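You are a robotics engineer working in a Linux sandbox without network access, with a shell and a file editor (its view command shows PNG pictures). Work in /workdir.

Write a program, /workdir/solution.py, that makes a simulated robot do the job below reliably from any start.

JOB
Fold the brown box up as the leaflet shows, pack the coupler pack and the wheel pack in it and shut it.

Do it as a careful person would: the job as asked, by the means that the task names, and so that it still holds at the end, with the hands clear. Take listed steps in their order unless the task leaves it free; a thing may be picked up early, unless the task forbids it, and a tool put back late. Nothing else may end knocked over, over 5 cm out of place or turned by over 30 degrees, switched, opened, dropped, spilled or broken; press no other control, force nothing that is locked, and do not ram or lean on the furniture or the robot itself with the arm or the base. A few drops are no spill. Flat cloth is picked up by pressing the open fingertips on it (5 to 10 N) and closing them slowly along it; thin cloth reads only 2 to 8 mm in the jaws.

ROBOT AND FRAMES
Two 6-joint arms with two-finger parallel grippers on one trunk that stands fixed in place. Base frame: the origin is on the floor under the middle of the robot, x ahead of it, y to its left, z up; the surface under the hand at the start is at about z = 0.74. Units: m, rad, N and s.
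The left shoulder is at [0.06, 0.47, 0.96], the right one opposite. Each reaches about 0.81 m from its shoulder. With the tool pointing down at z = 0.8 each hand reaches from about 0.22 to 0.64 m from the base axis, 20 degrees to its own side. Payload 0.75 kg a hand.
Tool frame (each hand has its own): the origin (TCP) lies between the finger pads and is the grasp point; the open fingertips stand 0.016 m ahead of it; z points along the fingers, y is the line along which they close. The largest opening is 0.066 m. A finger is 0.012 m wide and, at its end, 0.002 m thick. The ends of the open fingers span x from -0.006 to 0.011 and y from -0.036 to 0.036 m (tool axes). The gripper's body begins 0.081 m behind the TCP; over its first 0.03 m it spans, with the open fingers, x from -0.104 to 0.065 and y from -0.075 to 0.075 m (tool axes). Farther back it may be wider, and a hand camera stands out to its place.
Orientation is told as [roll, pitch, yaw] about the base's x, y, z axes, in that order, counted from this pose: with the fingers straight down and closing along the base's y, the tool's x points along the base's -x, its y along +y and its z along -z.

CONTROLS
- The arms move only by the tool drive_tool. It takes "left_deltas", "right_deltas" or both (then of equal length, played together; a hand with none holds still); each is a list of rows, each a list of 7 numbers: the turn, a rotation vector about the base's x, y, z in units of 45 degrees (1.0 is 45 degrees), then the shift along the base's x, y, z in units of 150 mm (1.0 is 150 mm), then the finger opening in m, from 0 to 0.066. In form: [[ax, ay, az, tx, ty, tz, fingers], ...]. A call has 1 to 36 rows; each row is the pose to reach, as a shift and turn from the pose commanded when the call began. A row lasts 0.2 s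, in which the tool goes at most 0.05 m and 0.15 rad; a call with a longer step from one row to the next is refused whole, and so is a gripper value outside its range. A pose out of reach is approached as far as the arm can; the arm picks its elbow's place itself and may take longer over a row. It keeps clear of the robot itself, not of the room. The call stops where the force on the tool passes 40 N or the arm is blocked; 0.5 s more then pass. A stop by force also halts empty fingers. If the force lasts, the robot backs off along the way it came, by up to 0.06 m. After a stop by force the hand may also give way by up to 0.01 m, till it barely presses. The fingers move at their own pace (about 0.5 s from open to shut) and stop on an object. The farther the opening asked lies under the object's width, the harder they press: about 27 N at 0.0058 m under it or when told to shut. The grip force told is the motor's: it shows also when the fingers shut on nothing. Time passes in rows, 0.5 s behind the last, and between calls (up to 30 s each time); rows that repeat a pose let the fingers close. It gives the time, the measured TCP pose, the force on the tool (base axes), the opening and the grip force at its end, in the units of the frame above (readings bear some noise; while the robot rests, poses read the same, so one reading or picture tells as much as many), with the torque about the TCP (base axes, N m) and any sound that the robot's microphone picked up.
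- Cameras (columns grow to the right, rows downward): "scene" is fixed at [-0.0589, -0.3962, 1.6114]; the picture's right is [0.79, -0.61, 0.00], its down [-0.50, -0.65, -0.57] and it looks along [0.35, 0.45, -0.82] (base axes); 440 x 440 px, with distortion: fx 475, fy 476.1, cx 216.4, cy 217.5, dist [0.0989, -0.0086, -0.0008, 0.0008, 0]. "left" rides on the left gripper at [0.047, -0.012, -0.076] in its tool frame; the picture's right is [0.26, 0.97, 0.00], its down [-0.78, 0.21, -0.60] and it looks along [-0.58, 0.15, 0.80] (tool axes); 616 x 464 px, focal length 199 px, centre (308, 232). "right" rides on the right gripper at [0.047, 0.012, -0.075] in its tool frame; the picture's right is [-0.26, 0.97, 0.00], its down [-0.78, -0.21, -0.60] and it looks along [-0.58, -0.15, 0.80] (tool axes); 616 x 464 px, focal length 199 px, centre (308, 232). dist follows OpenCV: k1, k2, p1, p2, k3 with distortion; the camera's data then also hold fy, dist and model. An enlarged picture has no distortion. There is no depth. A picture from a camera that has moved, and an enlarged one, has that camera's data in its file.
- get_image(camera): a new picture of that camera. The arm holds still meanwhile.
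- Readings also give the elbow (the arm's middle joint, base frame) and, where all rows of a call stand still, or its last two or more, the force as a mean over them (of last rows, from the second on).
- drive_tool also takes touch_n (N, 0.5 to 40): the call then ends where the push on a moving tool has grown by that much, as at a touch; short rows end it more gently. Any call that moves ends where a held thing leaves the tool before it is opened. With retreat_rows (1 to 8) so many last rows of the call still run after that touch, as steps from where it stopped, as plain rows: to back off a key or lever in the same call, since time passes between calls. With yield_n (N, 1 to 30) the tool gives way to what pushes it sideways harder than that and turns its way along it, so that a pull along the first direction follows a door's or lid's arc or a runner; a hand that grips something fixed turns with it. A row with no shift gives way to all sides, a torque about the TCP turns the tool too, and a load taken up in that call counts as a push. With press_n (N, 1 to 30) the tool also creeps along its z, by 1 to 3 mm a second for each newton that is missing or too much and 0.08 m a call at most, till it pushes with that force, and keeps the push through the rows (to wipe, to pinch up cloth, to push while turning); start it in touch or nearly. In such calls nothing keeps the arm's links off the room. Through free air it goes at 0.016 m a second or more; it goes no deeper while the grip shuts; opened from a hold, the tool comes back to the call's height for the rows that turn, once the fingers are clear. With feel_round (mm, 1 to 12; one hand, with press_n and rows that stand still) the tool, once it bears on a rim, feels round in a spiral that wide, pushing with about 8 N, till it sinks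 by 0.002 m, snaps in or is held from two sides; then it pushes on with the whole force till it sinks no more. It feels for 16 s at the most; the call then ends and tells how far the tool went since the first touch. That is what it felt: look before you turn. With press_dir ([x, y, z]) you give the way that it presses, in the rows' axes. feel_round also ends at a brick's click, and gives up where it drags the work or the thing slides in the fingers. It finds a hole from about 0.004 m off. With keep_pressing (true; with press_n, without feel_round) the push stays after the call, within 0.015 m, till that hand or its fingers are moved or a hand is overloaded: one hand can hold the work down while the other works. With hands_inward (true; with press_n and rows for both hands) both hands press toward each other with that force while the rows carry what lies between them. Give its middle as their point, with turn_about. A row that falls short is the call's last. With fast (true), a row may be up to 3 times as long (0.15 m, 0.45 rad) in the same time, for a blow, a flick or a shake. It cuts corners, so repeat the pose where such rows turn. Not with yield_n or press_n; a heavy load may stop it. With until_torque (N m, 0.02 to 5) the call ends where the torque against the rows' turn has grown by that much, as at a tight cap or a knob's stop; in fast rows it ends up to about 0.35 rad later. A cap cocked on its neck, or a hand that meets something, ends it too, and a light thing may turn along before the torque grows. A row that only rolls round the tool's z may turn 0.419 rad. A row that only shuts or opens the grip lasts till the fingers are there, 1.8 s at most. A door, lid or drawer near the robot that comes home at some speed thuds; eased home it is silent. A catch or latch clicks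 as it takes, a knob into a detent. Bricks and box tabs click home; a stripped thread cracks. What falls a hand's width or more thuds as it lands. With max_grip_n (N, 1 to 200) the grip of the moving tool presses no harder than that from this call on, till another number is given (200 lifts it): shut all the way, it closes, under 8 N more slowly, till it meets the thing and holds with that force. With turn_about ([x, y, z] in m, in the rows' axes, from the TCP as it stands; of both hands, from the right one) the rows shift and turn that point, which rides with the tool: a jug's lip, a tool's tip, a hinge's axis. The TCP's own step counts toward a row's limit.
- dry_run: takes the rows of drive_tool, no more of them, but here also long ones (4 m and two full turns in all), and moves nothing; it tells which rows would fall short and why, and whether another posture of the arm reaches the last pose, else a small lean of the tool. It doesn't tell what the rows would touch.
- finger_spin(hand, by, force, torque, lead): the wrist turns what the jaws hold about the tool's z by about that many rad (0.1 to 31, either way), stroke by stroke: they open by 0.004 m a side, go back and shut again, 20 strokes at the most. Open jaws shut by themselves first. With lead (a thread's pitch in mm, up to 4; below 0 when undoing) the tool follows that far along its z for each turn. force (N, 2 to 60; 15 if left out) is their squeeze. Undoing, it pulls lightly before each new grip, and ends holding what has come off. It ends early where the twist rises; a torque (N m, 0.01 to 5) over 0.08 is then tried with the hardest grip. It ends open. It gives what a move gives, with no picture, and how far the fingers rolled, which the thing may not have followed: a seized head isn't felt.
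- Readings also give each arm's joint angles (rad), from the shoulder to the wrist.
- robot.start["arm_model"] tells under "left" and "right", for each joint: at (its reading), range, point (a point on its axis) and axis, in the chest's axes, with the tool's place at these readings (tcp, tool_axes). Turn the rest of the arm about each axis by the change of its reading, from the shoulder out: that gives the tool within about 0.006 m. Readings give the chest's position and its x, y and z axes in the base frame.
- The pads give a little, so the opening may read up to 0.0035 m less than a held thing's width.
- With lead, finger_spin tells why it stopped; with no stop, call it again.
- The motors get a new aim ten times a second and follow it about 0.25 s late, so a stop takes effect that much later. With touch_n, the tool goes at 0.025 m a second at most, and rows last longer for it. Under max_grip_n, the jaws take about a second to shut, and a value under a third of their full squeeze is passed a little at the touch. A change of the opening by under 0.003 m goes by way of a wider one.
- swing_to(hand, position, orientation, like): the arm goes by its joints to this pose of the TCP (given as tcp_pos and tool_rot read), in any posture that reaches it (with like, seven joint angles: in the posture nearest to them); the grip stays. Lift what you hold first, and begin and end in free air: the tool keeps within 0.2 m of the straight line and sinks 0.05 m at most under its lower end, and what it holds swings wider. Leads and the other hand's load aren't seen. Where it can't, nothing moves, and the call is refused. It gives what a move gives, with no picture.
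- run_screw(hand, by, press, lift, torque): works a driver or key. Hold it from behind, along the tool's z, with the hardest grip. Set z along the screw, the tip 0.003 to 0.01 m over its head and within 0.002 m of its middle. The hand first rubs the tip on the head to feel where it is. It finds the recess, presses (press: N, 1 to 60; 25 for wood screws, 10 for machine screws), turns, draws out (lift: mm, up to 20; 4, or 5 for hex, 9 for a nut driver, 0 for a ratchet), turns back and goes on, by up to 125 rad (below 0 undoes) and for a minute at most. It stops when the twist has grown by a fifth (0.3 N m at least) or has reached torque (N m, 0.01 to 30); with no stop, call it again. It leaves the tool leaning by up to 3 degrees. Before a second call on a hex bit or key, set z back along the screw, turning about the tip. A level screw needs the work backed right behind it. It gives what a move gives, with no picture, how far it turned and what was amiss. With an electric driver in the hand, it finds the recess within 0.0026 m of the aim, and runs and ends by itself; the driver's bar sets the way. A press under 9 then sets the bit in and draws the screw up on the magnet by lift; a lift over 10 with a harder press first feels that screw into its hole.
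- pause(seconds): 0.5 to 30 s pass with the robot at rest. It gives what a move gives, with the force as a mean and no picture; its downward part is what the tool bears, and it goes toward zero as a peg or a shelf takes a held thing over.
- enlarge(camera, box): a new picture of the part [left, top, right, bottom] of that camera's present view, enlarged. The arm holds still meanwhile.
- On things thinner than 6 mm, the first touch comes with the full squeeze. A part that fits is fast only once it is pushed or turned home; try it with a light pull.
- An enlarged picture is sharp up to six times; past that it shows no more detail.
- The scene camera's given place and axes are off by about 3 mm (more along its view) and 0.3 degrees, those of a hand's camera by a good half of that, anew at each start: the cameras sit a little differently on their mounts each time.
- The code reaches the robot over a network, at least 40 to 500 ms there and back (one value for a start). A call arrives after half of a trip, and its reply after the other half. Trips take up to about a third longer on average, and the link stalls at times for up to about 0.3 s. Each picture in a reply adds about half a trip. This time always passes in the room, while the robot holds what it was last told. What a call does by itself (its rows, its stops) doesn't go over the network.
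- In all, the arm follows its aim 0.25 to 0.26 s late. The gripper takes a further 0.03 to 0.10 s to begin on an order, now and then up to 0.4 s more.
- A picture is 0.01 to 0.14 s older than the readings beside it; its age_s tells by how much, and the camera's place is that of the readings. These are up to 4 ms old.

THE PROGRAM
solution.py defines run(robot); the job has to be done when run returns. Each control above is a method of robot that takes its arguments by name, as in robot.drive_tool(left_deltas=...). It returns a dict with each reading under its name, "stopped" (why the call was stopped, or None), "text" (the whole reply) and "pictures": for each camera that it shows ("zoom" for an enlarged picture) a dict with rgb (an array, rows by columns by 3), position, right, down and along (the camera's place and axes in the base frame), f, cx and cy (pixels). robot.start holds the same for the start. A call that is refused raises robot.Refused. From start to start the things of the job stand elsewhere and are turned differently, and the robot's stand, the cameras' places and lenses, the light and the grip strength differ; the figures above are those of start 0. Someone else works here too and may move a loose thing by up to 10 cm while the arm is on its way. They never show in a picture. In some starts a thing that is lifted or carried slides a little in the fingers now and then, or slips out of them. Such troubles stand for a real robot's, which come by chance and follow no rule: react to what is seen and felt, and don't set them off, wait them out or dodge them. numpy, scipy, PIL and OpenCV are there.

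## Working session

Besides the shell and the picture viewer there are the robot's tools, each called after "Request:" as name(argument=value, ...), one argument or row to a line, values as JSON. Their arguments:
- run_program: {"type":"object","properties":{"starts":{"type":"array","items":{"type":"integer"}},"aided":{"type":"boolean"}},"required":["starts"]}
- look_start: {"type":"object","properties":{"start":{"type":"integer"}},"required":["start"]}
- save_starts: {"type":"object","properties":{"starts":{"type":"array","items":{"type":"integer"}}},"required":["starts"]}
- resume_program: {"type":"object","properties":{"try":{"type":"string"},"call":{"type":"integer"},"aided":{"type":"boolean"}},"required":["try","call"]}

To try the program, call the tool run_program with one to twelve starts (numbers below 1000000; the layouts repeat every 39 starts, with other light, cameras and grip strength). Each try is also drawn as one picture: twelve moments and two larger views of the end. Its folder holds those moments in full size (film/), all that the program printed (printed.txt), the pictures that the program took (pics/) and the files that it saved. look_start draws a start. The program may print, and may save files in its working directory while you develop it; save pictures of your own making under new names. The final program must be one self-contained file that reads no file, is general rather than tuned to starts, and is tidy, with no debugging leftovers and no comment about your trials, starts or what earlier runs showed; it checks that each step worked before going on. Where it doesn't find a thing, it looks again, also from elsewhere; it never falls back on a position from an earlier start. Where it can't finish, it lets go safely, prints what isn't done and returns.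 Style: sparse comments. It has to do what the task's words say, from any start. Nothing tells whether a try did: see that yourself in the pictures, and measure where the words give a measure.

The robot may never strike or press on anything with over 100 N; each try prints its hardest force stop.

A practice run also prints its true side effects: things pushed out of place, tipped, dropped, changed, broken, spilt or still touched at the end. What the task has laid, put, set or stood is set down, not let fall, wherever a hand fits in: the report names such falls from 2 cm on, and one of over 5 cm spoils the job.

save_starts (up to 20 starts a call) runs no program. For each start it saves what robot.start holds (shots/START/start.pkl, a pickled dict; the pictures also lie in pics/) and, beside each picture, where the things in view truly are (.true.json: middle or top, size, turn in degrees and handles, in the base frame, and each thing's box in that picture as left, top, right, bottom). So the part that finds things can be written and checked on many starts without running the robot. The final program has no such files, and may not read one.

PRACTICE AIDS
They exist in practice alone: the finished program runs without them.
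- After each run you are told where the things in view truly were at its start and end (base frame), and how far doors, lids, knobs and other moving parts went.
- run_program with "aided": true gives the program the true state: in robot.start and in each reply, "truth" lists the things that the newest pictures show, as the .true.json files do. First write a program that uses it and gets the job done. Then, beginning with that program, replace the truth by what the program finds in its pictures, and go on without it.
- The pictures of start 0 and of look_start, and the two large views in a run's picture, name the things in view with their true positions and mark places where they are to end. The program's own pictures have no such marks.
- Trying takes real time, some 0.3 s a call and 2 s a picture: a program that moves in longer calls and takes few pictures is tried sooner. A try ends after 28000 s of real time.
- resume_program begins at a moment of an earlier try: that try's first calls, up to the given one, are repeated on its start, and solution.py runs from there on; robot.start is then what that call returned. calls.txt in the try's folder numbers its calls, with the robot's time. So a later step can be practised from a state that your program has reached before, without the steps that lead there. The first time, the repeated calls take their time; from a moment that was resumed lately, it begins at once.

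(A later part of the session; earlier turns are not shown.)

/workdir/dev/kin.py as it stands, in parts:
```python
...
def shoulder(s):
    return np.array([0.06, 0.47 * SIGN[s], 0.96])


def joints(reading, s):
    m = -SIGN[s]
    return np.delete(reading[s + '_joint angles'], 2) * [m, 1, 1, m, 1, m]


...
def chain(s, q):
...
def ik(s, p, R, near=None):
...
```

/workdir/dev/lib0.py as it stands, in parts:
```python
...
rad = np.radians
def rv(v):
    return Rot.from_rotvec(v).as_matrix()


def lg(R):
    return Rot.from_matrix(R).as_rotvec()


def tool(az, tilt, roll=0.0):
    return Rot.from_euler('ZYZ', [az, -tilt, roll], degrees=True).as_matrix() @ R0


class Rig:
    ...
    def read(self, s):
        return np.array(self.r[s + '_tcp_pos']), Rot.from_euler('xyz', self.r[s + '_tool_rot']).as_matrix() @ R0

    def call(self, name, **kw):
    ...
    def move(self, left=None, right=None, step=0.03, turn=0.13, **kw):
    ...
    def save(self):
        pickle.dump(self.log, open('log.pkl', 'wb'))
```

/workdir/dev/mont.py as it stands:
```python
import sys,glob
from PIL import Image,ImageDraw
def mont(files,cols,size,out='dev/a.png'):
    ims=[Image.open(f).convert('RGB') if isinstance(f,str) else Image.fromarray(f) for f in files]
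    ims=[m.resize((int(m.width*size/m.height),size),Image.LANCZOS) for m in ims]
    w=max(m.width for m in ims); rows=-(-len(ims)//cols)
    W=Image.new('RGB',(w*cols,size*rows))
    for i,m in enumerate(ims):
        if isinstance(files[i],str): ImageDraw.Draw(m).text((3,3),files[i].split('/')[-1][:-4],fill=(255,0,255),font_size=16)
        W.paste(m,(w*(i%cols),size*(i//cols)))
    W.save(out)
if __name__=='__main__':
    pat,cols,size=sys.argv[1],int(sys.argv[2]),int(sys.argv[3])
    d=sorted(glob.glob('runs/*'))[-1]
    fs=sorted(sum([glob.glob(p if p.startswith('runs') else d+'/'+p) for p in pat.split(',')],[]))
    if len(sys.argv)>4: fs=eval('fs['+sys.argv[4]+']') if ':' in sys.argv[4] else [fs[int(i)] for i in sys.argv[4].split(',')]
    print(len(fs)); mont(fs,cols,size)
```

View /workdir/dev/a.png

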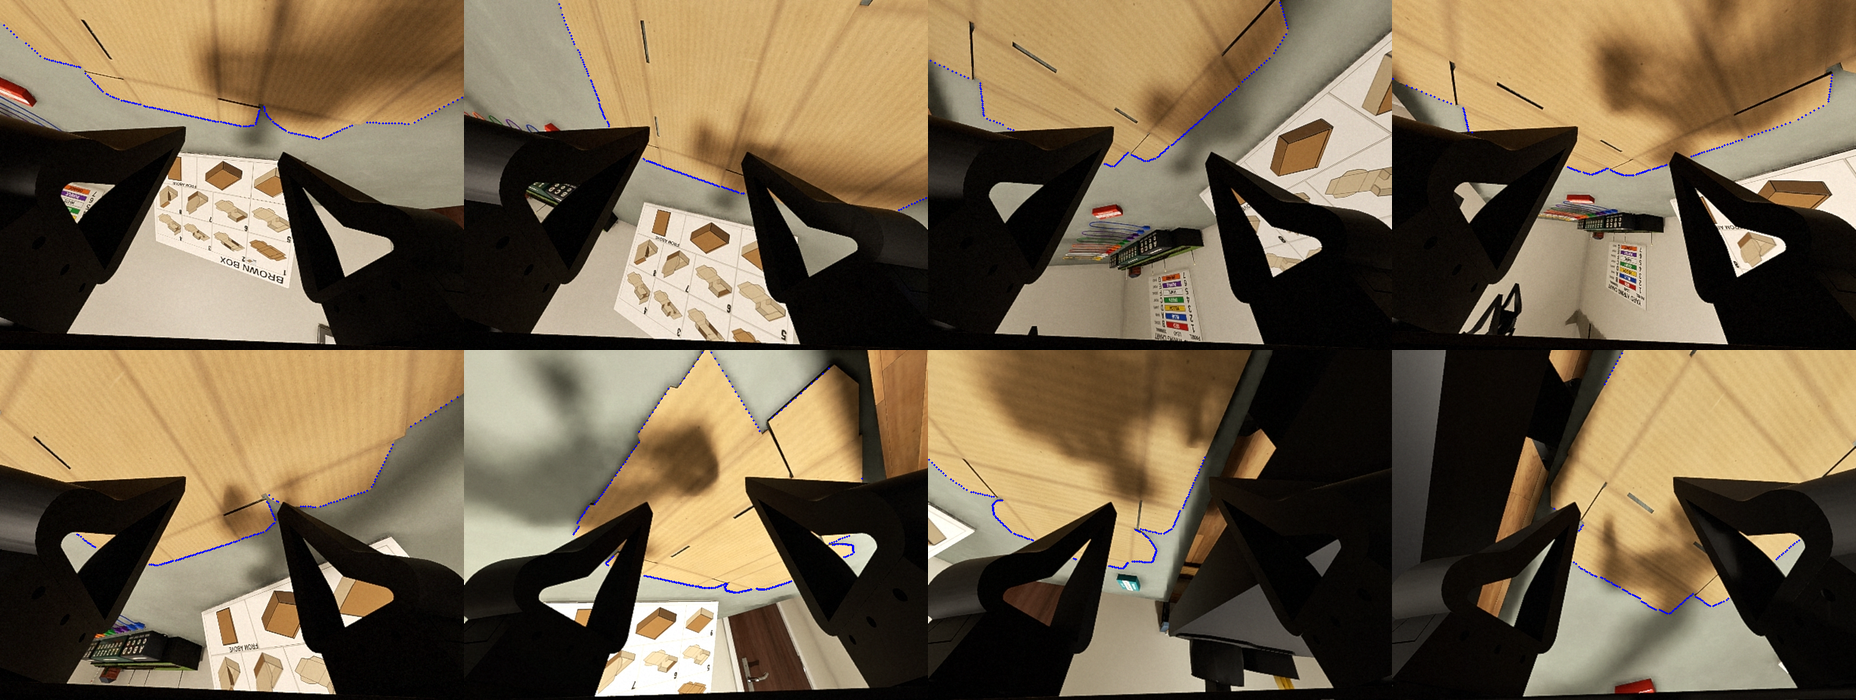

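```bash
cd /workdir && cat > dev/cal2.py <<'E'
from cal import *
from scipy.optimize import least_squares
res=pickle.load(open('dev/cal.pkl','rb'))
def grav(s,q):
    p,R,P,A=chain(s,q)
    ms=[(1,0.8,(P[1]+P[2]*2)/3),(2,0.32,(P[2]+P[3])/2),(3,0.41,(P[3]+P[4])/2),(4,0.12,(P[4]+P[5])/2),(5,0.65,P[5]+R@[-0.01,0,0.0])]
    return np.array([sum(A[j]@np.cross(c-P[j],[0,0,-9.81*m]) for k,m,c in ms if k>=j) for j in range(6)])
G={'off':(6,0.03),'basep':(3,0.005),'baser':(3,0.02),'camp':(3,0.002),'camr':(3,0.003),'comp':(6,0.02),'back':(6,0.01),'dirn':(6,0.01),'gain':(6,0.02),'toolr':(3,.03),'toolp':(3,0.005)}
def model(s,d,x):
    q=d['q'];t=d['t'];g=lambda k:x.get(k,np.zeros(G[k][0]))
    p0,R0_=d['fk']
    p,R,_,_=chain(s,q+g('off')+g('comp')*t+g('back')*np.tanh(t/0.05)+g('dirn')*np.tanh((q-d['qc'])/0.01)+g('gain')*q)
    B=rv(g('baser'));p=shoulder(s)+B@(p-shoulder(s))+g('basep');R=B@R
    p=p+R@g('toolp');R=R@rv(g('toolr'))
    return p+R@(R0_.T@(d['c0']-p0)+g('camp')),R@rv(g('camr'))@R0_.T@d['R0'],p
for keys in [['off','camp','camr'],['off','camp','camr','basep'],['off','camp','camr','basep','comp'],['off','camp','camr','basep','comp','back'],['off','camp','camr','basep','baser','comp','back','dirn','gain']]:
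  print(keys)
  for (run,s),D in res.items():
    for d in D: d['t']=grav(s,d['q']);d['fk']=chain(s,d['q'])[:2];d['L']=np.linalg.cholesky(np.linalg.inv(np.linalg.inv(d['H'])*1.0+np.diag([2e-4**2]*3+[7e-4**2]*3))).T
    def un(v):
        x={};i=0
        for k in keys: n,sg=G[k];x[k]=v[i:i+n]*sg;i+=n
        return x
    def f(v,raw=False):
        x=un(v);o=[]
        for d in D:
            c,R,p=model(s,d,x);e=np.r_[c-d['c'],lg(R@d['R'].T)]
            o.append(np.r_[e[:3]+np.cross(e[3:],p-c),e[3:]] if raw else d['L']@e)
        return np.array(o) if raw else np.r_[np.ravel(o),v]
    r=least_squares(f,np.zeros(sum(G[k][0] for k in keys)),loss='soft_l1',max_nfev=25)
    e=f(r.x,True);print(' ',run,s,'cost %.0f'%r.cost,'med mm',np.median(abs(e[:,:3]),0)*1000,'deg',np.degrees(np.median(abs(e[:,3:]),0)))
    if len(keys)==6: print('     ',*[(k,(v*(1000 if k[-1]=='p' and k!='comp' else 57.3)).round(2).tolist()) for k,v in un(r.x).items()])
E
cd /workdir && PYTHONPATH=dev python3 dev/cal2.py
```

```text
Traceback (most recent call last):
  File "/workdir/dev/cal2.py", line 1, in <module>
    from cal import *
  File "/workdir/dev/cal.py", line 2, in <module>
    exec(open('dev/lib0.py').read()); exec(open('dev/kin.py').read())
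    ~~~~^^^^^^^^^^^^^^^^^^^^^^^^^^^^
  File "<string>", line 4, in <module>
ModuleNotFoundError: No module named 'cv2'
```

```bash
cd /workdir && time python3 dev/cal2.py
```

```text
['off', 'camp', 'camr']
  005_start8 left cost 96 med mm [0.63 1.03 0.52] deg [0.15 0.16 0.11]
  005_start8 right cost 140 med mm [0.66 0.81 0.32] deg [0.07 0.14 0.1 ]
  005_start1 left cost 190 med mm [1.08 1.08 0.88] deg [0.18 0.16 0.19]
  005_start1 right cost 251 med mm [0.55 1.28 0.86] deg [0.11 0.1  0.15]
['off', 'camp', 'camr', 'basep']
  005_start8 left cost 93 med mm [0.45 1.04 0.48] deg [0.14 0.16 0.12]
  005_start8 right cost 79 med mm [0.27 0.62 0.23] deg [0.05 0.11 0.07]
  005_start1 left cost 159 med mm [1.03 0.84 0.58] deg [0.23 0.12 0.19]
  005_start1 right cost 200 med mm [0.85 0.92 0.66] deg [0.1  0.3  0.14]
['off', 'camp', 'camr', 'basep', 'comp']
  005_start8 left cost 86 med mm [0.55 1.   0.56] deg [0.11 0.13 0.1 ]
  005_start8 right cost 64 med mm [0.21 0.68 0.34] deg [0.07 0.06 0.06]
  005_start1 left cost 140 med mm [0.89 1.12 0.45] deg [0.25 0.13 0.2 ]
  005_start1 right cost 155 med mm [0.43 0.72 0.56] deg [0.15 0.21 0.11]
['off', 'camp', 'camr', 'basep', 'comp', 'back']
  005_start8 left cost 84 med mm [0.52 0.94 0.57] deg [0.13 0.13 0.09]
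      ('off', [-0.3, 0.32, -0.5, 1.17, -0.06, -0.79]) ('camp', [3.19, -1.54, -6.37]) ('camr', [-0.08, 0.05, -0.0]) ('basep', [0.01, -1.0, -0.17]) ('comp', [-0.0, -0.02, 0.15, -0.43, 0.02, 0.01]) ('back', [-0.0, 0.03, -0.05, 0.07, 0.06, 0.12])
  005_start8 right cost 61 med mm [0.26 0.61 0.32] deg [0.07 0.06 0.07]
      ('off', [0.63, 0.01, -0.4, -2.62, -0.16, 0.79]) ('camp', [0.42, 0.62, -0.96]) ('camr', [0.15, 0.05, 0.0]) ('basep', [-0.54, 5.58, -2.06]) ('comp', [0.0, -0.01, 0.19, 0.04, -0.17, -0.18]) ('back', [-0.0, 0.0, -0.04, 0.06, 0.09, 0.05])
  005_start1 left cost 132 med mm [0.86 1.19 0.39] deg [0.23 0.11 0.2 ]
      ('off', [-0.52, -0.83, 0.11, 1.01, 0.13, 0.18]) ('camp', [-1.29, -0.65, -2.39]) ('camr', [0.06, -0.0, 0.0]) ('basep', [4.43, -3.18, -2.89]) ('comp', [-0.0, 0.01, 0.26, 0.75, 0.12, 0.0]) ('back', [-0.0, -0.08, 0.01, -0.12, -0.14, -0.31])
  005_start1 right cost 140 med mm [0.46 0.73 0.57] deg [0.11 0.15 0.07]
      ('off', [-0.51, -0.13, -0.79, 1.25, 1.67, 1.23]) ('camp', [-0.69, -0.42, -0.5]) ('camr', [0.2, 0.05, 0.02]) ('basep', [6.74, 2.32, -1.22]) ('comp', [0.0, -0.0, 0.4, -0.56, 0.41, -0.07]) ('back', [0.0, -0.01, -0.08, 0.23, -0.11, -0.33])
['off', 'camp', 'camr', 'basep', 'baser', 'comp', 'back', 'dirn', 'gain']
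  005_start8 left cost 42 med mm [0.41 0.79 0.35] deg [0.09 0.07 0.13]
  005_start8 right cost 32 med mm [0.23 0.27 0.23] deg [0.04 0.05 0.04]
  005_start1 left cost 89 med mm [0.59 1.01 0.38] deg [0.16 0.09 0.19]
  005_start1 right cost 82 med mm [0.23 0.54 0.25] deg [0.1  0.06 0.08]
real	0m21.642s
user	0m27.901s
sys	0m0.064s
```

```bash
cd /workdir && cat > dev/cal3.py <<'E'
from cal import *
exec(open('dev/cal2.py').read().split('G={')[0])
for (run,s),D in res.items():
    A=[]
    for d in D:
        p,R,P,Ax=chain(s,d['q'])
        tau=np.cross(Ax,p-P)@d['F']+Ax@d['Tq']
        A.append([d['q']-d['qc'],tau,grav(s,d['q'])])
    A=np.array(A)
    print(run,s)
    for j in range(6):
        M=np.c_[A[:,1,j],A[:,2,j],np.ones(len(A))];k=np.linalg.lstsq(M,A[:,0,j],rcond=None)[0]
        print('  ',j,'kp %.1f'%(1/k[0]),'g frac %.2f'%(k[1]/k[0]),'c %.2f'%np.degrees(k[2]),'res deg %.2f'%np.degrees(np.std(M@k-A[:,0,j])),'tau',np.percentile(A[:,1,j],[0,25,75,100]),'err',np.degrees(np.percentile(A[:,0,j],[0,25,75,100])),'g',np.percentile(A[:,2,j],[0,100]))
E
python3 dev/cal3.py
cat > dev/fing.py <<'E'
from cal import *
log=pickle.load(open(f'runs/005_start8/log.pkl','rb'))
V=[];k=0
for name,kw,r in log:
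    if 'left_tcp_pos' in r: last=r
    if name=='enlarge':
        k+=1
        if k not in (1,6,7): continue
        cam=r['pictures']['zoom']
        p,R,_,_=chain('right',joints(last,'right')+rad([0.63,0.01,-0.2,-2.62,-0.16,0.79]));p+=[0,0.0056,-0.002]
        p0,Ra,_,_=chain('left',joints(last,'left'));p1,Rb,_,_=chain('left',joints(last,'left')+rad([-0.5,-0.3,-0.2,1.3,0.3,-0.9]))
        dR=Rb@Ra.T
        S=3
        U,W=np.meshgrid(np.arange(-110*S,90*S)/S/1000,np.arange(-190*S,30*S)/S/1000)
        Pw=p+U[...,None]*R[:,0 if k==7 else 1]+W[...,None]*R[:,2]
        D=(Pw-p1)@dR+p0-cam['position']; z=D@cam['along']
        x=cam['f']*(D@cam['right'])/z+cam['cx']-.5; y=cam['f']*(D@cam['down'])/z+cam['cy']-.5
        o=cv2.remap((255*(cam['rgb']/255)**0.6).astype('u1'),x.astype('f4'),y.astype('f4'),cv2.INTER_CUBIC)
        o[::30,::3]=o[::3,::30]=(0,200,255);o[570]=o[:,330]=(255,0,0)
        V.append(o)
mont(V,3,660)
E
python3 dev/fing.py
```

```text
005_start8 left
   0 kp -618.4 g frac -0.00 c 0.20 res deg 0.35 tau [-0.75 -0.31  0.49  0.88] err [-0.47 -0.11  0.48  0.72] g [0. 0.]
   1 kp -207.4 g frac 1.15 c 2.31 res deg 0.91 tau [-1.75  0.1   0.7   1.5 ] err [-1.73 -1.04  0.82  1.73] g [4.98 9.53]
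   2 kp 393.6 g frac 7.09 c -2.89 res deg 1.09 tau [-3.48 -2.28  2.8   3.69] err [-2.07 -0.28  1.34  2.53] g [2.52 3.86]
   3 kp -689.5 g frac -3.20 c -0.38 res deg 1.50 tau [-0.26 -0.1   0.04  0.43] err [-2.73 -1.37  0.6   3.87] g [-0.2   0.28]
   4 kp -1478.7 g frac 69.38 c 1.07 res deg 1.41 tau [-2.96 -1.47  1.47  2.88] err [-1.1  -0.57  1.77  3.78] g [-0.06  0.42]
   5 kp -4.3 g frac -1.48 c 0.27 res deg 1.34 tau [-0.07 -0.04  0.01  0.08] err [-3.59 -0.48  1.12  3.12] g [-0.04  0.03]
005_start8 right
   0 kp -515.7 g frac -0.00 c -0.34 res deg 0.42 tau [-1.87 -0.32  0.02  1.06] err [-1.05 -0.68 -0.06  0.65] g [0. 0.]
   1 kp 112.7 g frac -1.33 c 4.91 res deg 1.09 tau [0.01 0.51 1.22 2.72] err [-1.67 -1.    1.33  2.06] g [4.52 9.13]
   2 kp 351.6 g frac 3.83 c -1.54 res deg 1.02 tau [-3.37 -2.78  3.57  4.12] err [-1.43 -0.31  1.48  3.3 ] g [2.59 3.79]
   3 kp -139.0 g frac 0.99 c 0.53 res deg 1.21 tau [-0.51 -0.12  0.09  0.25] err [-1.55 -0.6   1.31  2.78] g [-0.41  0.11]
   4 kp -2525.6 g frac 52.54 c 0.69 res deg 1.18 tau [-2.51 -1.79  2.01  3.14] err [-1.43 -0.38  1.3   2.62] g [-0.14  0.34]
   5 kp 6.4 g frac 3.50 c -0.84 res deg 1.17 tau [-0.09 -0.02  0.03  0.06] err [-3.37 -1.02  0.35  1.43] g [-0.02  0.05]
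005_start1 left
   0 kp -238.0 g frac -0.00 c 0.24 res deg 0.37 tau [-0.95 -0.28  0.25  0.73] err [-0.57  0.09  0.53  0.89] g [0. 0.]
   1 kp -1975.5 g frac 7.32 c 1.01 res deg 1.04 tau [-1.62 -0.09  0.71  1.34] err [-1.84 -1.22  0.45  1.59] g [3.92 8.55]
   2 kp 243.5 g frac 2.99 c -1.57 res deg 0.74 tau [-3.67 -2.44  2.35  3.8 ] err [-1.1  -0.16  1.62  2.23] g [2.31 3.75]
   3 kp -110.1 g frac 0.67 c -0.36 res deg 1.81 tau [-0.28 -0.14  0.07  0.4 ] err [-3.08 -1.57  0.62  4.71] g [-0.22  0.25]
   4 kp -226.1 g frac 5.04 c 0.81 res deg 1.18 tau [-2.47 -1.42  1.33  2.34] err [-0.99 -0.39  1.71  3.13] g [-0.11  0.42]
   5 kp -13.9 g frac -4.16 c 0.55 res deg 1.71 tau [-0.08 -0.03  0.06  0.08] err [-4.39 -0.13  1.33  3.29] g [-0.04  0.03]
005_start1 right
   0 kp 139.2 g frac 0.00 c -2.83 res deg 1.98 tau [-1.25 -0.33  0.11  1.18] err [-5.75 -4.58 -0.67  0.26] g [0. 0.]
   1 kp 25.7 g frac -0.16 c -0.60 res deg 2.17 tau [-0.57  0.16  0.69  1.74] err [-6.62 -4.05 -0.19  2.3 ] g [3.82 8.64]
   2 kp 79.3 g frac -3.07 c 10.95 res deg 4.05 tau [-2.51 -1.85  2.43  3.36] err [-0.8   0.8   8.68 13.03] g [2.46 3.67]
   3 kp -8.9 g frac -1.14 c 3.79 res deg 3.13 tau [-0.25 -0.09  0.12  0.25] err [-0.71  0.51  6.25  8.93] g [-0.36  0.1 ]
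   4 kp -267.5 g frac 33.95 c 0.81 res deg 3.73 tau [-1.73 -1.16  1.53  2.32] err [-8.17 -3.42  2.44  5.4 ] g [-0.25  0.32]
   5 kp 0.6 g frac 11.03 c 20.18 res deg 15.85 tau [-0.09 -0.04  0.03  0.08] err [-3.21 -0.35 40.93 45.91] g [-0.02  0.03]
```

View /workdir/dev/a.png

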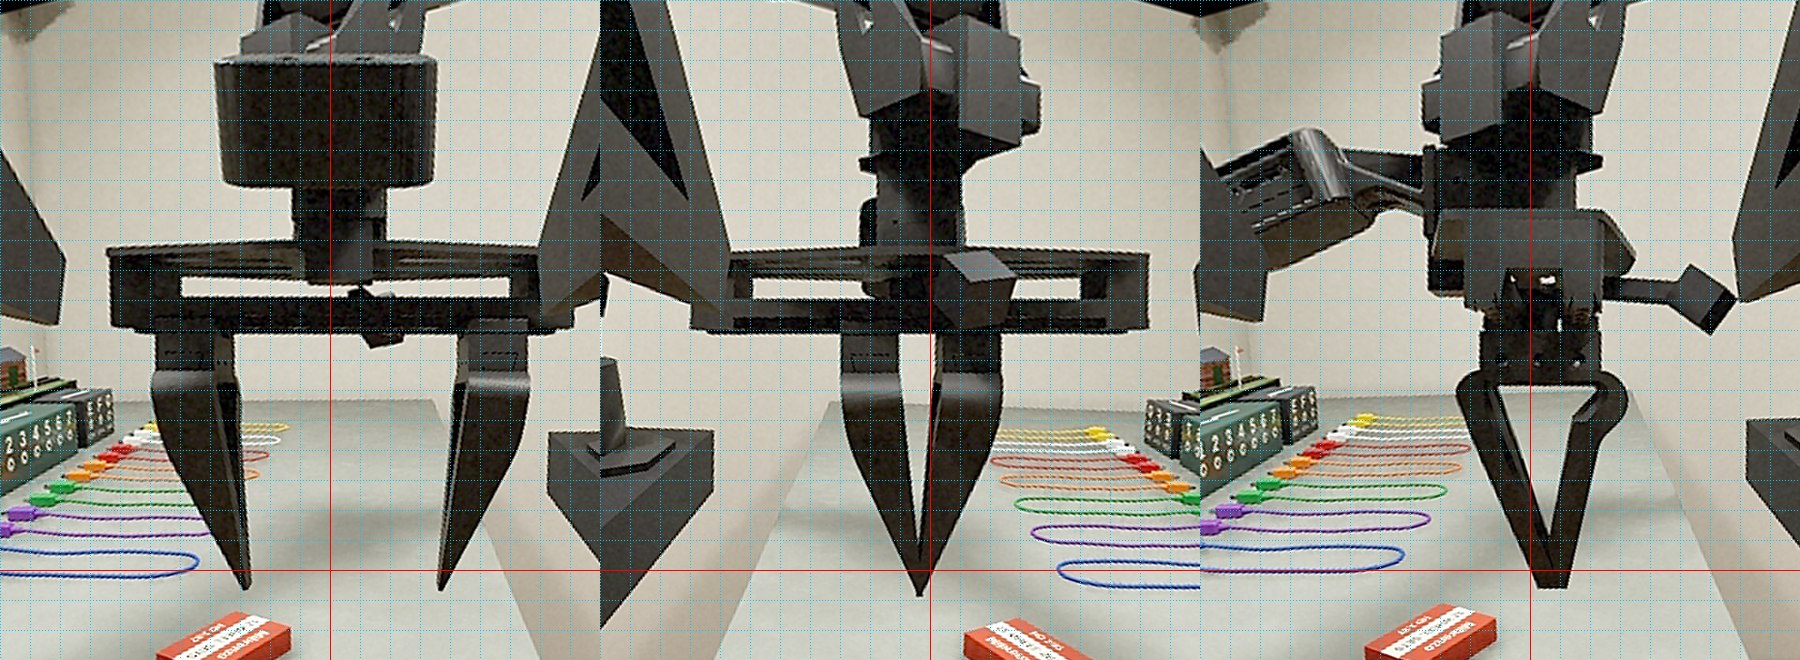

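```bash
cd /workdir && python3 - <<'E'
import pickle
log=pickle.load(open(f'runs/005_start1/log.pkl','rb'))
for n,k,r in log:
    if n=='drive_tool' and not r['text'].startswith('clock'): print(r['text'][:300], r['stopped'])
    elif n=='drive_tool' and len(r['text'].split('\n'))!=21: print(r['text'][-400:])
E
cat > dev/e3.py <<'E'

def run(robot):
    g = Rig(robot)
    try:
        p = np.array([0.33, -0.25, 0.80]); R = tool(45, 30)
        pl = np.array([0.40, 0.05, 0.80]); Rl = tool(-55, 40, 90)
        def go(d, n=1, **kw):
            g.move(right=[(p + np.array(d) / 1000, R, 0.0)] * n, left=[(pl + np.array(d) / 1000, Rl, 0.0)] * n, **kw)
        go([0, 0, 60]); go([0, 0, 0])
        for i in range(3): g.call('pause', seconds=0.5)
        go([0, 0, 0], 3)
        for ax in range(3):
            for d in [2, 4, 6, 8, 10, 14, 20, 18, 16, 14, 12, 10, 6, 0]:
                go(np.eye(3)[ax] * d)
        for d in [-30, -34, -38, -42, -46, -50, -54, -58, -62, -66, -62, -58, -54, -50, -46, -42, -38, -34, -30, 0]:
            go([0, 0, d])
    finally:
        g.save()
E
cat dev/lib0.py dev/kin.py dev/e3.py > solution.py
cat > dev/trk.py <<'E'
from cal import *
import glob
log=pickle.load(open(sorted(glob.glob('runs/*'))[-1]+'/log.pkl','rb'))
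f=lambda v,n=1:' '.join(f'{x:5.{n}f}' for x in v)
for s,p0 in (('right',[0.33, -0.25, 0.80]),('left',[0.40, 0.05, 0.80])):
  for i,(n,k,r) in enumerate(log[1:]):
    c=r.get('cmd',None) or c
    q=joints(r,s);p,R,_,_=chain(s,q)
    if s=='right' or i>46: print(n[0],f((c[s][0]-p0)*1000,0),'|',f((p-c[s][0])*1000),'|',f((q-ik(s,*c[s]))*1000,0),'|',f(r[s+'_wrist_force'],0))
E
```

```text
 -0.167, 0.524]
right_wrist_force: [7.7, 1.4, 0.8]
right_torque: [-0.06, 0.12, 0.01]
right_width: 0.066
right_grasp_force: 0.1
right_joint angles: [-0.002, -0.257, 0.0, 2.056, 0.113, 1.211, -0.562]
right_elbow: [0.0419, -0.47, 1.265]
left joints allow a turn about the tool's z of: [4.538, -1.571]
chest position: [-0.0001, 0.0, 0.9598]
chest axes: [[1.0, 0.0, 0.0], [0.0, 1.0, 0.0], [0.0, 0.0, 1.0]]
 -0.168, 0.522]
right_wrist_force: [5.9, 0.1, -0.1]
right_torque: [-0.09, 0.12, 0.0]
right_width: 0.066
right_grasp_force: 0.0
right_joint angles: [-0.002, -0.257, 0.0, 2.058, 0.113, 1.211, -0.562]
right_elbow: [0.0411, -0.47, 1.265]
left joints allow a turn about the tool's z of: [2.269, -3.665]
chest position: [-0.0001, 0.0, 0.9598]
chest axes: [[1.0, 0.0, 0.0], [0.0, 1.0, 0.0], [0.0, 0.0, 1.0]]
-0.169, 0.522]
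right_wrist_force: [5.5, -0.9, -0.3]
right_torque: [-0.04, 0.1, 0.01]
right_width: 0.066
right_grasp_force: 0.0
right_joint angles: [-0.003, -0.258, 0.0, 2.058, 0.113, 1.211, -0.562]
right_elbow: [0.0411, -0.47, 1.265]
left joints allow a turn about the tool's z of: [5.411, -0.698]
chest position: [-0.0001, 0.0, 0.9598]
chest axes: [[1.0, 0.0, 0.0], [0.0, 1.0, 0.0], [0.0, 0.0, 1.0]]
-0.169, 0.522]
right_wrist_force: [4.8, 0.2, -0.9]
right_torque: [-0.08, 0.08, 0.02]
right_width: 0.066
right_grasp_force: 0.0
right_joint angles: [-0.003, -0.258, 0.0, 2.059, 0.113, 1.211, -0.562]
right_elbow: [0.0411, -0.47, 1.265]
left joints allow a turn about the tool's z of: [4.538, -1.571]
chest position: [-0.0001, 0.0, 0.9598]
chest axes: [[1.0, 0.0, 0.0], [0.0, 1.0, 0.0], [0.0, 0.0, 1.0]]
 -0.169, 0.522]
right_wrist_force: [4.0, -0.3, 0.2]
right_torque: [-0.04, 0.04, -0.01]
right_width: 0.066
right_grasp_force: 0.0
right_joint angles: [-0.003, -0.26, 0.0, 2.059, 0.115, 1.21, -0.562]
right_elbow: [0.0411, -0.47, 1.265]
left joints allow a turn about the tool's z of: [3.491, -2.618]
chest position: [-0.0001, 0.0, 0.9598]
chest axes: [[1.0, 0.0, 0.0], [0.0, 1.0, 0.0], [0.0, 0.0, 1.0]]
26, -0.171, 0.522]
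right_wrist_force: [4.2, 1.0, 0.0]
right_torque: [-0.01, 0.07, 0.02]
right_width: 0.066
right_grasp_force: 0.1
right_joint angles: [-0.003, -0.26, 0.0, 2.059, 0.115, 1.21, -0.562]
right_elbow: [0.04, -0.47, 1.2649]
left joints allow a turn about the tool's z of: [3.491, -2.443]
chest position: [-0.0001, 0.0, 0.9598]
chest axes: [[1.0, 0.0, 0.0], [0.0, 1.0, 0.0], [0.0, 0.0, 1.0]]
6, -0.171, 0.522]
right_wrist_force: [3.4, -0.5, 0.3]
right_torque: [-0.05, 0.11, 0.02]
right_width: 0.066
right_grasp_force: 0.0
right_joint angles: [-0.003, -0.26, 0.0, 2.059, 0.115, 1.21, -0.562]
right_elbow: [0.04, -0.47, 1.2649]
left joints allow a turn about the tool's z of: [3.142, -2.793]
chest position: [-0.0001, 0.0, 0.9598]
chest axes: [[1.0, 0.0, 0.0], [0.0, 1.0, 0.0], [0.0, 0.0, 1.0]]
 -0.173, 0.522]
right_wrist_force: [2.4, 0.6, -0.9]
right_torque: [-0.02, 0.09, -0.02]
right_width: 0.066
right_grasp_force: 0.1
right_joint angles: [-0.003, -0.262, 0.0, 2.059, 0.115, 1.21, -0.562]
right_elbow: [0.04, -0.47, 1.2649]
left joints allow a turn about the tool's z of: [1.047, -4.887]
chest position: [-0.0001, 0.0, 0.9598]
chest axes: [[1.0, 0.0, 0.0], [0.0, 1.0, 0.0], [0.0, 0.0, 1.0]]
, -0.173, 0.522]
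right_wrist_force: [3.2, 1.0, -0.8]
right_torque: [-0.04, 0.07, -0.01]
right_width: 0.066
right_grasp_force: 0.0
right_joint angles: [-0.003, -0.262, 0.0, 2.059, 0.115, 1.21, -0.562]
right_elbow: [0.04, -0.47, 1.2649]
left joints allow a turn about the tool's z of: [1.92, -4.189]
chest position: [-0.0001, 0.0, 0.9598]
chest axes: [[1.0, 0.0, 0.0], [0.0, 1.0, 0.0], [0.0, 0.0, 1.0]]
24, -0.175, 0.522]
right_wrist_force: [2.5, 0.1, 0.3]
right_torque: [-0.03, 0.06, 0.0]
right_width: 0.066
right_grasp_force: 0.0
right_joint angles: [-0.003, -0.264, 0.0, 2.059, 0.115, 1.21, -0.562]
right_elbow: [0.04, -0.47, 1.2649]
left joints allow a turn about the tool's z of: [5.585, -0.524]
chest position: [-0.0001, 0.0, 0.9598]
chest axes: [[1.0, 0.0, 0.0], [0.0, 1.0, 0.0], [0.0, 0.0, 1.0]]
-0.175, 0.522]
right_wrist_force: [2.7, 0.6, 0.4]
right_torque: [0.01, 0.03, 0.01]
right_width: 0.066
right_grasp_force: 0.0
right_joint angles: [-0.003, -0.264, 0.0, 2.059, 0.115, 1.21, -0.562]
right_elbow: [0.0391, -0.4702, 1.2648]
left joints allow a turn about the tool's z of: [2.793, -3.142]
chest position: [-0.0001, 0.0, 0.9598]
chest axes: [[1.0, 0.0, 0.0], [0.0, 1.0, 0.0], [0.0, 0.0, 1.0]]
0.175, 0.522]
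right_wrist_force: [2.4, 0.3, 0.3]
right_torque: [-0.01, 0.07, 0.04]
right_width: 0.066
right_grasp_force: 0.0
right_joint angles: [-0.003, -0.264, 0.0, 2.059, 0.115, 1.21, -0.562]
right_elbow: [0.0391, -0.4702, 1.2648]
left joints allow a turn about the tool's z of: [3.491, -2.618]
chest position: [-0.0001, 0.0, 0.9598]
chest axes: [[1.0, 0.0, 0.0], [0.0, 1.0, 0.0], [0.0, 0.0, 1.0]]
176, 0.522]
right_wrist_force: [1.9, -0.5, -0.5]
right_torque: [-0.04, 0.04, 0.02]
right_width: 0.066
right_grasp_force: 0.0
right_joint angles: [-0.003, -0.265, 0.0, 2.059, 0.115, 1.21, -0.562]
right_elbow: [0.0391, -0.4702, 1.2648]
left joints allow a turn about the tool's z of: [1.047, -5.061]
chest position: [-0.0001, 0.0, 0.9598]
chest axes: [[1.0, 0.0, 0.0], [0.0, 1.0, 0.0], [0.0, 0.0, 1.0]]
0.176, 0.522]
right_wrist_force: [1.7, 1.1, -1.3]
right_torque: [-0.01, 0.06, 0.0]
right_width: 0.066
right_grasp_force: 0.2
right_joint angles: [-0.003, -0.265, 0.0, 2.059, 0.115, 1.21, -0.562]
right_elbow: [0.0391, -0.4702, 1.2648]
left joints allow a turn about the tool's z of: [1.571, -4.538]
chest position: [-0.0001, 0.0, 0.9598]
chest axes: [[1.0, 0.0, 0.0], [0.0, 1.0, 0.0], [0.0, 0.0, 1.0]]
.176, 0.522]
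right_wrist_force: [2.3, 0.1, -0.2]
right_torque: [-0.02, 0.0, -0.03]
right_width: 0.066
right_grasp_force: 0.0
right_joint angles: [-0.003, -0.265, 0.0, 2.059, 0.115, 1.21, -0.562]
right_elbow: [0.0391, -0.4702, 1.2648]
left joints allow a turn about the tool's z of: [4.363, -1.571]
chest position: [-0.0001, 0.0, 0.9598]
chest axes: [[1.0, 0.0, 0.0], [0.0, 1.0, 0.0], [0.0, 0.0, 1.0]]
-0.176, 0.522]
right_wrist_force: [1.3, 0.4, 0.1]
right_torque: [-0.01, 0.06, 0.0]
right_width: 0.066
right_grasp_force: 0.0
right_joint angles: [-0.003, -0.265, 0.0, 2.059, 0.115, 1.21, -0.562]
right_elbow: [0.0391, -0.4702, 1.2648]
left joints allow a turn about the tool's z of: [2.793, -3.316]
chest position: [-0.0001, 0.0, 0.9598]
chest axes: [[1.0, 0.0, 0.0], [0.0, 1.0, 0.0], [0.0, 0.0, 1.0]]
-0.178, 0.522]
right_wrist_force: [1.2, 0.1, -0.4]
right_torque: [0.02, 0.03, 0.01]
right_width: 0.066
right_grasp_force: 0.1
right_joint angles: [-0.003, -0.267, 0.0, 2.059, 0.115, 1.21, -0.562]
right_elbow: [0.0391, -0.4702, 1.2648]
left joints allow a turn about the tool's z of: [1.92, -4.014]
chest position: [-0.0001, 0.0, 0.9598]
chest axes: [[1.0, 0.0, 0.0], [0.0, 1.0, 0.0], [0.0, 0.0, 1.0]]
-0.178, 0.522]
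right_wrist_force: [2.1, 0.2, 0.3]
right_torque: [0.02, 0.01, -0.02]
right_width: 0.066
right_grasp_force: 0.1
right_joint angles: [-0.003, -0.267, 0.0, 2.059, 0.115, 1.21, -0.562]
right_elbow: [0.0378, -0.4699, 1.2652]
left joints allow a turn about the tool's z of: [3.84, -2.269]
chest position: [-0.0001, 0.0, 0.9598]
chest axes: [[1.0, 0.0, 0.0], [0.0, 1.0, 0.0], [0.0, 0.0, 1.0]]
8, 0.522]
right_wrist_force: [1.8, -1.1, 0.1]
right_torque: [-0.01, -0.03, -0.04]
right_width: 0.066
right_grasp_force: 0.0
right_joint angles: [-0.003, -0.267, 0.0, 2.059, 0.115, 1.208, -0.562]
right_elbow: [0.0378, -0.4699, 1.2652]
left joints allow a turn about the tool's z of: [2.967, -3.142]
chest position: [-0.0001, 0.0, 0.9598]
chest axes: [[1.0, 0.0, 0.0], [0.0, 1.0, 0.0], [0.0, 0.0, 1.0]]
8, 0.522]
right_wrist_force: [0.6, -0.8, -0.4]
right_torque: [-0.03, 0.02, -0.04]
right_width: 0.066
right_grasp_force: 0.0
right_joint angles: [-0.003, -0.267, 0.0, 2.059, 0.115, 1.208, -0.562]
right_elbow: [0.0378, -0.4699, 1.2652]
left joints allow a turn about the tool's z of: [1.396, -4.712]
chest position: [-0.0001, 0.0, 0.9598]
chest axes: [[1.0, 0.0, 0.0], [0.0, 1.0, 0.0], [0.0, 0.0, 1.0]]
78, 0.522]
right_wrist_force: [2.0, -0.1, 0.6]
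right_torque: [-0.01, 0.04, -0.03]
right_width: 0.066
right_grasp_force: 0.0
right_joint angles: [-0.003, -0.267, 0.0, 2.059, 0.115, 1.208, -0.562]
right_elbow: [0.0378, -0.4699, 1.2652]
left joints allow a turn about the tool's z of: [2.793, -3.142]
chest position: [-0.0001, 0.0, 0.9598]
chest axes: [[1.0, 0.0, 0.0], [0.0, 1.0, 0.0], [0.0, 0.0, 1.0]]
0.178, 0.522]
right_wrist_force: [1.4, 0.5, 1.1]
right_torque: [0.01, -0.01, 0.0]
right_width: 0.066
right_grasp_force: 0.1
right_joint angles: [-0.003, -0.267, 0.0, 2.059, 0.115, 1.208, -0.562]
right_elbow: [0.0378, -0.4699, 1.2652]
left joints allow a turn about the tool's z of: [3.665, -2.443]
chest position: [-0.0001, 0.0, 0.9598]
chest axes: [[1.0, 0.0, 0.0], [0.0, 1.0, 0.0], [0.0, 0.0, 1.0]]
0.18, 0.522]
right_wrist_force: [0.8, -0.1, -0.4]
right_torque: [0.01, 0.0, 0.01]
right_width: 0.066
right_grasp_force: 0.0
right_joint angles: [-0.003, -0.269, 0.0, 2.059, 0.115, 1.208, -0.562]
right_elbow: [0.0378, -0.4699, 1.2652]
left joints allow a turn about the tool's z of: [2.443, -3.491]
chest position: [-0.0001, 0.0, 0.9598]
chest axes: [[1.0, 0.0, 0.0], [0.0, 1.0, 0.0], [0.0, 0.0, 1.0]]
-0.028, 2.369]
right_wrist_force: [-3.7, -6.2, 1.5]
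right_torque: [-0.12, 0.13, -0.07]
right_width: 0.066
right_grasp_force: 0.0
right_joint angles: [0.885, 0.347, 0.0, 1.864, 0.0, 0.616, -1.48]
right_elbow: [0.1599, -0.3479, 1.222]
right joints allow a turn about the tool's z of: [4.538, -1.571]
chest position: [-0.0001, 0.0, 0.9598]
chest axes: [[1.0, 0.0, 0.0], [0.0, 1.0, 0.0], [0.0, 0.0, 1.0]]
.016, 1.093]
right_wrist_force: [-7.0, -10.3, 0.9]
right_torque: [0.08, -0.16, 0.02]
right_width: 0.066
right_grasp_force: 0.0
right_joint angles: [0.937, 0.826, 0.0, 1.098, 0.021, 1.206, -0.162]
right_elbow: [0.2139, -0.26, 1.1201]
right joints allow a turn about the tool's z of: [3.142, -2.793]
chest position: [-0.0001, 0.0, 0.9598]
chest axes: [[1.0, 0.0, 0.0], [0.0, 1.0, 0.0], [0.0, 0.0, 1.0]]
91, -0.6, 1.85]
right_wrist_force: [4.1, 5.1, -2.7]
right_torque: [-0.15, 0.08, 0.08]
right_width: 0.066
right_grasp_force: 0.1
right_joint angles: [0.834, 0.724, 0.0, 1.281, 0.557, 0.621, -1.297]
right_elbow: [0.2231, -0.29, 1.145]
right joints allow a turn about the tool's z of: [4.363, -1.745]
chest position: [-0.0001, 0.0, 0.9598]
chest axes: [[1.0, 0.0, 0.0], [0.0, 1.0, 0.0], [0.0, 0.0, 1.0]]
039, -0.302, 0.967]
right_wrist_force: [4.9, 5.9, -5.4]
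right_torque: [0.0, 0.04, 0.0]
right_width: 0.066
right_grasp_force: 0.0
right_joint angles: [0.937, 0.386, 0.0, 2.1, 0.136, 0.36, -0.157]
right_elbow: [0.1599, -0.3351, 1.215]
right joints allow a turn about the tool's z of: [3.142, -2.793]
chest position: [-0.0001, 0.0, 0.9598]
chest axes: [[1.0, 0.0, 0.0], [0.0, 1.0, 0.0], [0.0, 0.0, 1.0]]
0.639, 1.417]
right_wrist_force: [-1.7, -6.9, 2.2]
right_torque: [0.14, 0.06, 0.07]
right_width: 0.066
right_grasp_force: 0.0
right_joint angles: [1.295, 0.475, 0.0, 1.78, -0.721, 0.298, 0.599]
right_elbow: [0.1121, -0.2871, 1.1991]
right joints allow a turn about the tool's z of: [2.443, -3.665]
chest position: [-0.0001, 0.0, 0.9598]
chest axes: [[1.0, 0.0, 0.0], [0.0, 1.0, 0.0], [0.0, 0.0, 1.0]]
.431, 1.988]
right_wrist_force: [4.2, 6.5, -4.7]
right_torque: [0.04, -0.18, -0.04]
right_width: 0.066
right_grasp_force: 0.1
right_joint angles: [0.803, 0.014, 0.0, 2.429, 0.749, 0.497, -1.782]
right_elbow: [0.104, -0.4241, 1.2589]
right joints allow a turn about the tool's z of: [4.712, -1.222]
chest position: [-0.0001, 0.0, 0.9598]
chest axes: [[1.0, 0.0, 0.0], [0.0, 1.0, 0.0], [0.0, 0.0, 1.0]]
13, -0.021, 2.815]
right_wrist_force: [-4.2, -9.4, 0.4]
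right_torque: [0.04, 0.02, -0.03]
right_width: 0.066
right_grasp_force: 0.0
right_joint angles: [1.26, 0.705, 0.0, 1.15, 0.019, 1.175, -1.56]
right_elbow: [0.133, -0.242, 1.15]
right joints allow a turn about the tool's z of: [4.538, -1.396]
chest position: [-0.0001, 0.0, 0.9598]
chest axes: [[1.0, 0.0, 0.0], [0.0, 1.0, 0.0], [0.0, 0.0, 1.0]]
 -0.058, 0.201]
right_wrist_force: [3.7, 9.0, -4.6]
right_torque: [-0.13, 0.11, -0.02]
right_width: 0.066
right_grasp_force: 0.1
right_joint angles: [1.114, 0.503, 0.0, 1.812, 0.138, 0.635, 0.803]
right_elbow: [0.147, -0.294, 1.1942]
right joints allow a turn about the tool's z of: [2.269, -3.84]
chest position: [-0.0001, 0.0, 0.9598]
chest axes: [[1.0, 0.0, 0.0], [0.0, 1.0, 0.0], [0.0, 0.0, 1.0]]
.683, -0.609]
right_wrist_force: [7.9, 2.4, -5.1]
right_torque: [-0.01, 0.05, 0.17]
right_width: 0.066
right_grasp_force: 0.0
right_joint angles: [0.346, 0.527, 0.0, 1.808, 1.112, 0.986, 0.421]
right_elbow: [0.2511, -0.4011, 1.1891]
right joints allow a turn about the tool's z of: [2.618, -3.491]
chest position: [-0.0001, 0.0, 0.9598]
chest axes: [[1.0, 0.0, 0.0], [0.0, 1.0, 0.0], [0.0, 0.0, 1.0]]
82, -0.353]
right_wrist_force: [-3.5, -7.1, 1.8]
right_torque: [0.17, -0.04, -0.02]
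right_width: 0.066
right_grasp_force: 0.0
right_joint angles: [1.112, 0.504, 0.0, 1.778, 0.183, 0.623, 1.339]
right_elbow: [0.1471, -0.2929, 1.1941]
right joints allow a turn about the tool's z of: [1.571, -4.363]
chest position: [-0.0001, 0.0, 0.9598]
chest axes: [[1.0, 0.0, 0.0], [0.0, 1.0, 0.0], [0.0, 0.0, 1.0]]
78, 0.435, -0.988]
right_wrist_force: [-4.6, -8.1, 2.0]
right_torque: [-0.16, 0.02, 0.1]
right_width: 0.066
right_grasp_force: 0.0
right_joint angles: [1.101, 0.524, 0.0, 1.571, 0.319, 0.52, 1.939]
right_elbow: [0.1511, -0.29, 1.19]
right joints allow a turn about the tool's z of: [1.047, -4.887]
chest position: [-0.0001, 0.0, 0.9598]
chest axes: [[1.0, 0.0, 0.0], [0.0, 1.0, 0.0], [0.0, 0.0, 1.0]]
 0.047, -1.328]
right_wrist_force: [4.7, 6.5, -4.1]
right_torque: [0.14, -0.1, -0.02]
right_width: 0.066
right_grasp_force: 0.0
right_joint angles: [0.897, 0.457, 0.0, 1.859, 0.037, 0.78, 2.201]
right_elbow: [0.176, -0.3251, 1.2033]
right joints allow a turn about the tool's z of: [0.873, -5.236]
chest position: [-0.0001, 0.0, 0.9598]
chest axes: [[1.0, 0.0, 0.0], [0.0, 1.0, 0.0], [0.0, 0.0, 1.0]]
0.26, -0.752]
right_wrist_force: [-0.6, -1.0, -3.1]
right_torque: [-0.17, 0.05, 0.09]
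right_width: 0.066
right_grasp_force: 0.0
right_joint angles: [1.002, 0.442, 0.0, 1.796, 0.342, 0.73, 1.536]
right_elbow: [0.1579, -0.317, 1.2059]
right joints allow a turn about the tool's z of: [1.396, -4.538]
chest position: [-0.0001, 0.0, 0.9598]
chest axes: [[1.0, 0.0, 0.0], [0.0, 1.0, 0.0], [0.0, 0.0, 1.0]]
8, 0.284, -0.527]
right_wrist_force: [2.2, 4.1, -0.4]
right_torque: [-0.07, 0.11, 0.1]
right_width: 0.066
right_grasp_force: 0.0
right_joint angles: [1.023, 0.442, 0.0, 1.847, 0.497, 0.618, 1.215]
right_elbow: [0.155, -0.314, 1.206]
right joints allow a turn about the tool's z of: [1.745, -4.189]
chest position: [-0.0001, 0.0, 0.9598]
chest axes: [[1.0, 0.0, 0.0], [0.0, 1.0, 0.0], [0.0, 0.0, 1.0]]
 0.293, -1.667]
right_wrist_force: [-5.1, -6.2, 1.5]
right_torque: [0.14, -0.07, 0.04]
right_width: 0.066
right_grasp_force: 0.1
right_joint angles: [0.803, 0.518, 0.0, 1.806, -0.26, 0.386, 2.74]
right_elbow: [0.199, -0.3259, 1.1908]
right joints allow a turn about the tool's z of: [0.349, -5.76]
chest position: [-0.0001, 0.0, 0.9598]
chest axes: [[1.0, 0.0, 0.0], [0.0, 1.0, 0.0], [0.0, 0.0, 1.0]]
4, 1.164]
right_wrist_force: [-6.0, -6.8, 1.7]
right_torque: [0.17, -0.08, -0.04]
right_width: 0.066
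right_grasp_force: 0.1
right_joint angles: [0.812, 0.552, 0.0, 1.635, -0.012, 0.977, -0.346]
right_elbow: [0.2031, -0.3191, 1.1838]
right joints allow a turn about the tool's z of: [3.316, -2.618]
chest position: [-0.0001, 0.0, 0.9598]
chest axes: [[1.0, 0.0, 0.0], [0.0, 1.0, 0.0], [0.0, 0.0, 1.0]]
, -0.218, 0.558]
right_wrist_force: [5.0, 7.2, -3.1]
right_torque: [-0.14, 0.06, 0.08]
right_width: 0.066
right_grasp_force: 0.1
right_joint angles: [0.976, 0.311, 0.0, 1.965, 0.194, 0.592, 0.246]
right_elbow: [0.143, -0.347, 1.227]
right joints allow a turn about the tool's z of: [2.793, -3.316]
chest position: [-0.0001, 0.0, 0.9598]
chest axes: [[1.0, 0.0, 0.0], [0.0, 1.0, 0.0], [0.0, 0.0, 1.0]]
-0.211, -0.188]
right_wrist_force: [-5.3, -7.0, 0.8]
right_torque: [0.11, -0.03, 0.0]
right_width: 0.066
right_grasp_force: 0.1
right_joint angles: [0.845, 0.564, 0.0, 1.377, -0.08, 0.908, 1.049]
right_elbow: [0.2002, -0.313, 1.1821]
right joints allow a turn about the tool's z of: [1.92, -4.014]
chest position: [-0.0001, 0.0, 0.9598]
chest axes: [[1.0, 0.0, 0.0], [0.0, 1.0, 0.0], [0.0, 0.0, 1.0]]
0.414, 1.239]
right_wrist_force: [-7.2, -7.1, 2.0]
right_torque: [0.01, -0.14, -0.06]
right_width: 0.066
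right_grasp_force: 0.1
right_joint angles: [0.838, 0.712, 0.0, 1.347, 0.602, 0.927, -0.805]
right_elbow: [0.221, -0.291, 1.1479]
right joints allow a turn about the tool's z of: [3.84, -2.269]
chest position: [-0.0001, 0.0, 0.9598]
chest axes: [[1.0, 0.0, 0.0], [0.0, 1.0, 0.0], [0.0, 0.0, 1.0]]
, -0.154, 1.077]
right_wrist_force: [4.7, 6.3, -3.1]
right_torque: [0.2, -0.1, -0.03]
right_width: 0.066
right_grasp_force: 0.0
right_joint angles: [1.028, 0.3, 0.0, 1.841, -0.037, 0.846, -0.023]
right_elbow: [0.135, -0.3449, 1.229]
right joints allow a turn about the tool's z of: [2.967, -2.967]
chest position: [-0.0001, 0.0, 0.9598]
chest axes: [[1.0, 0.0, 0.0], [0.0, 1.0, 0.0], [0.0, 0.0, 1.0]]
-0.251, 0.464]
right_wrist_force: [-3.1, -7.4, 1.4]
right_torque: [-0.15, 0.01, 0.08]
right_width: 0.066
right_grasp_force: 0.0
right_joint angles: [1.124, 0.476, 0.0, 1.682, 0.133, 0.616, 0.529]
right_elbow: [0.1419, -0.298, 1.199]
right joints allow a turn about the tool's z of: [2.443, -3.491]
chest position: [-0.0001, 0.0, 0.9598]
chest axes: [[1.0, 0.0, 0.0], [0.0, 1.0, 0.0], [0.0, 0.0, 1.0]]
056, -0.302]
right_wrist_force: [-6.3, 1.3, -3.0]
right_torque: [0.04, -0.15, -0.1]
right_width: 0.066
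right_grasp_force: 0.0
right_joint angles: [-0.14, -0.211, 0.0, 2.004, 0.154, 1.272, 0.117]
right_elbow: [0.0551, -0.4689, 1.266]
right joints allow a turn about the tool's z of: [2.793, -3.142]
chest position: [-0.0001, 0.0, 0.9598]
chest axes: [[1.0, 0.0, 0.0], [0.0, 1.0, 0.0], [0.0, 0.0, 1.0]]
```

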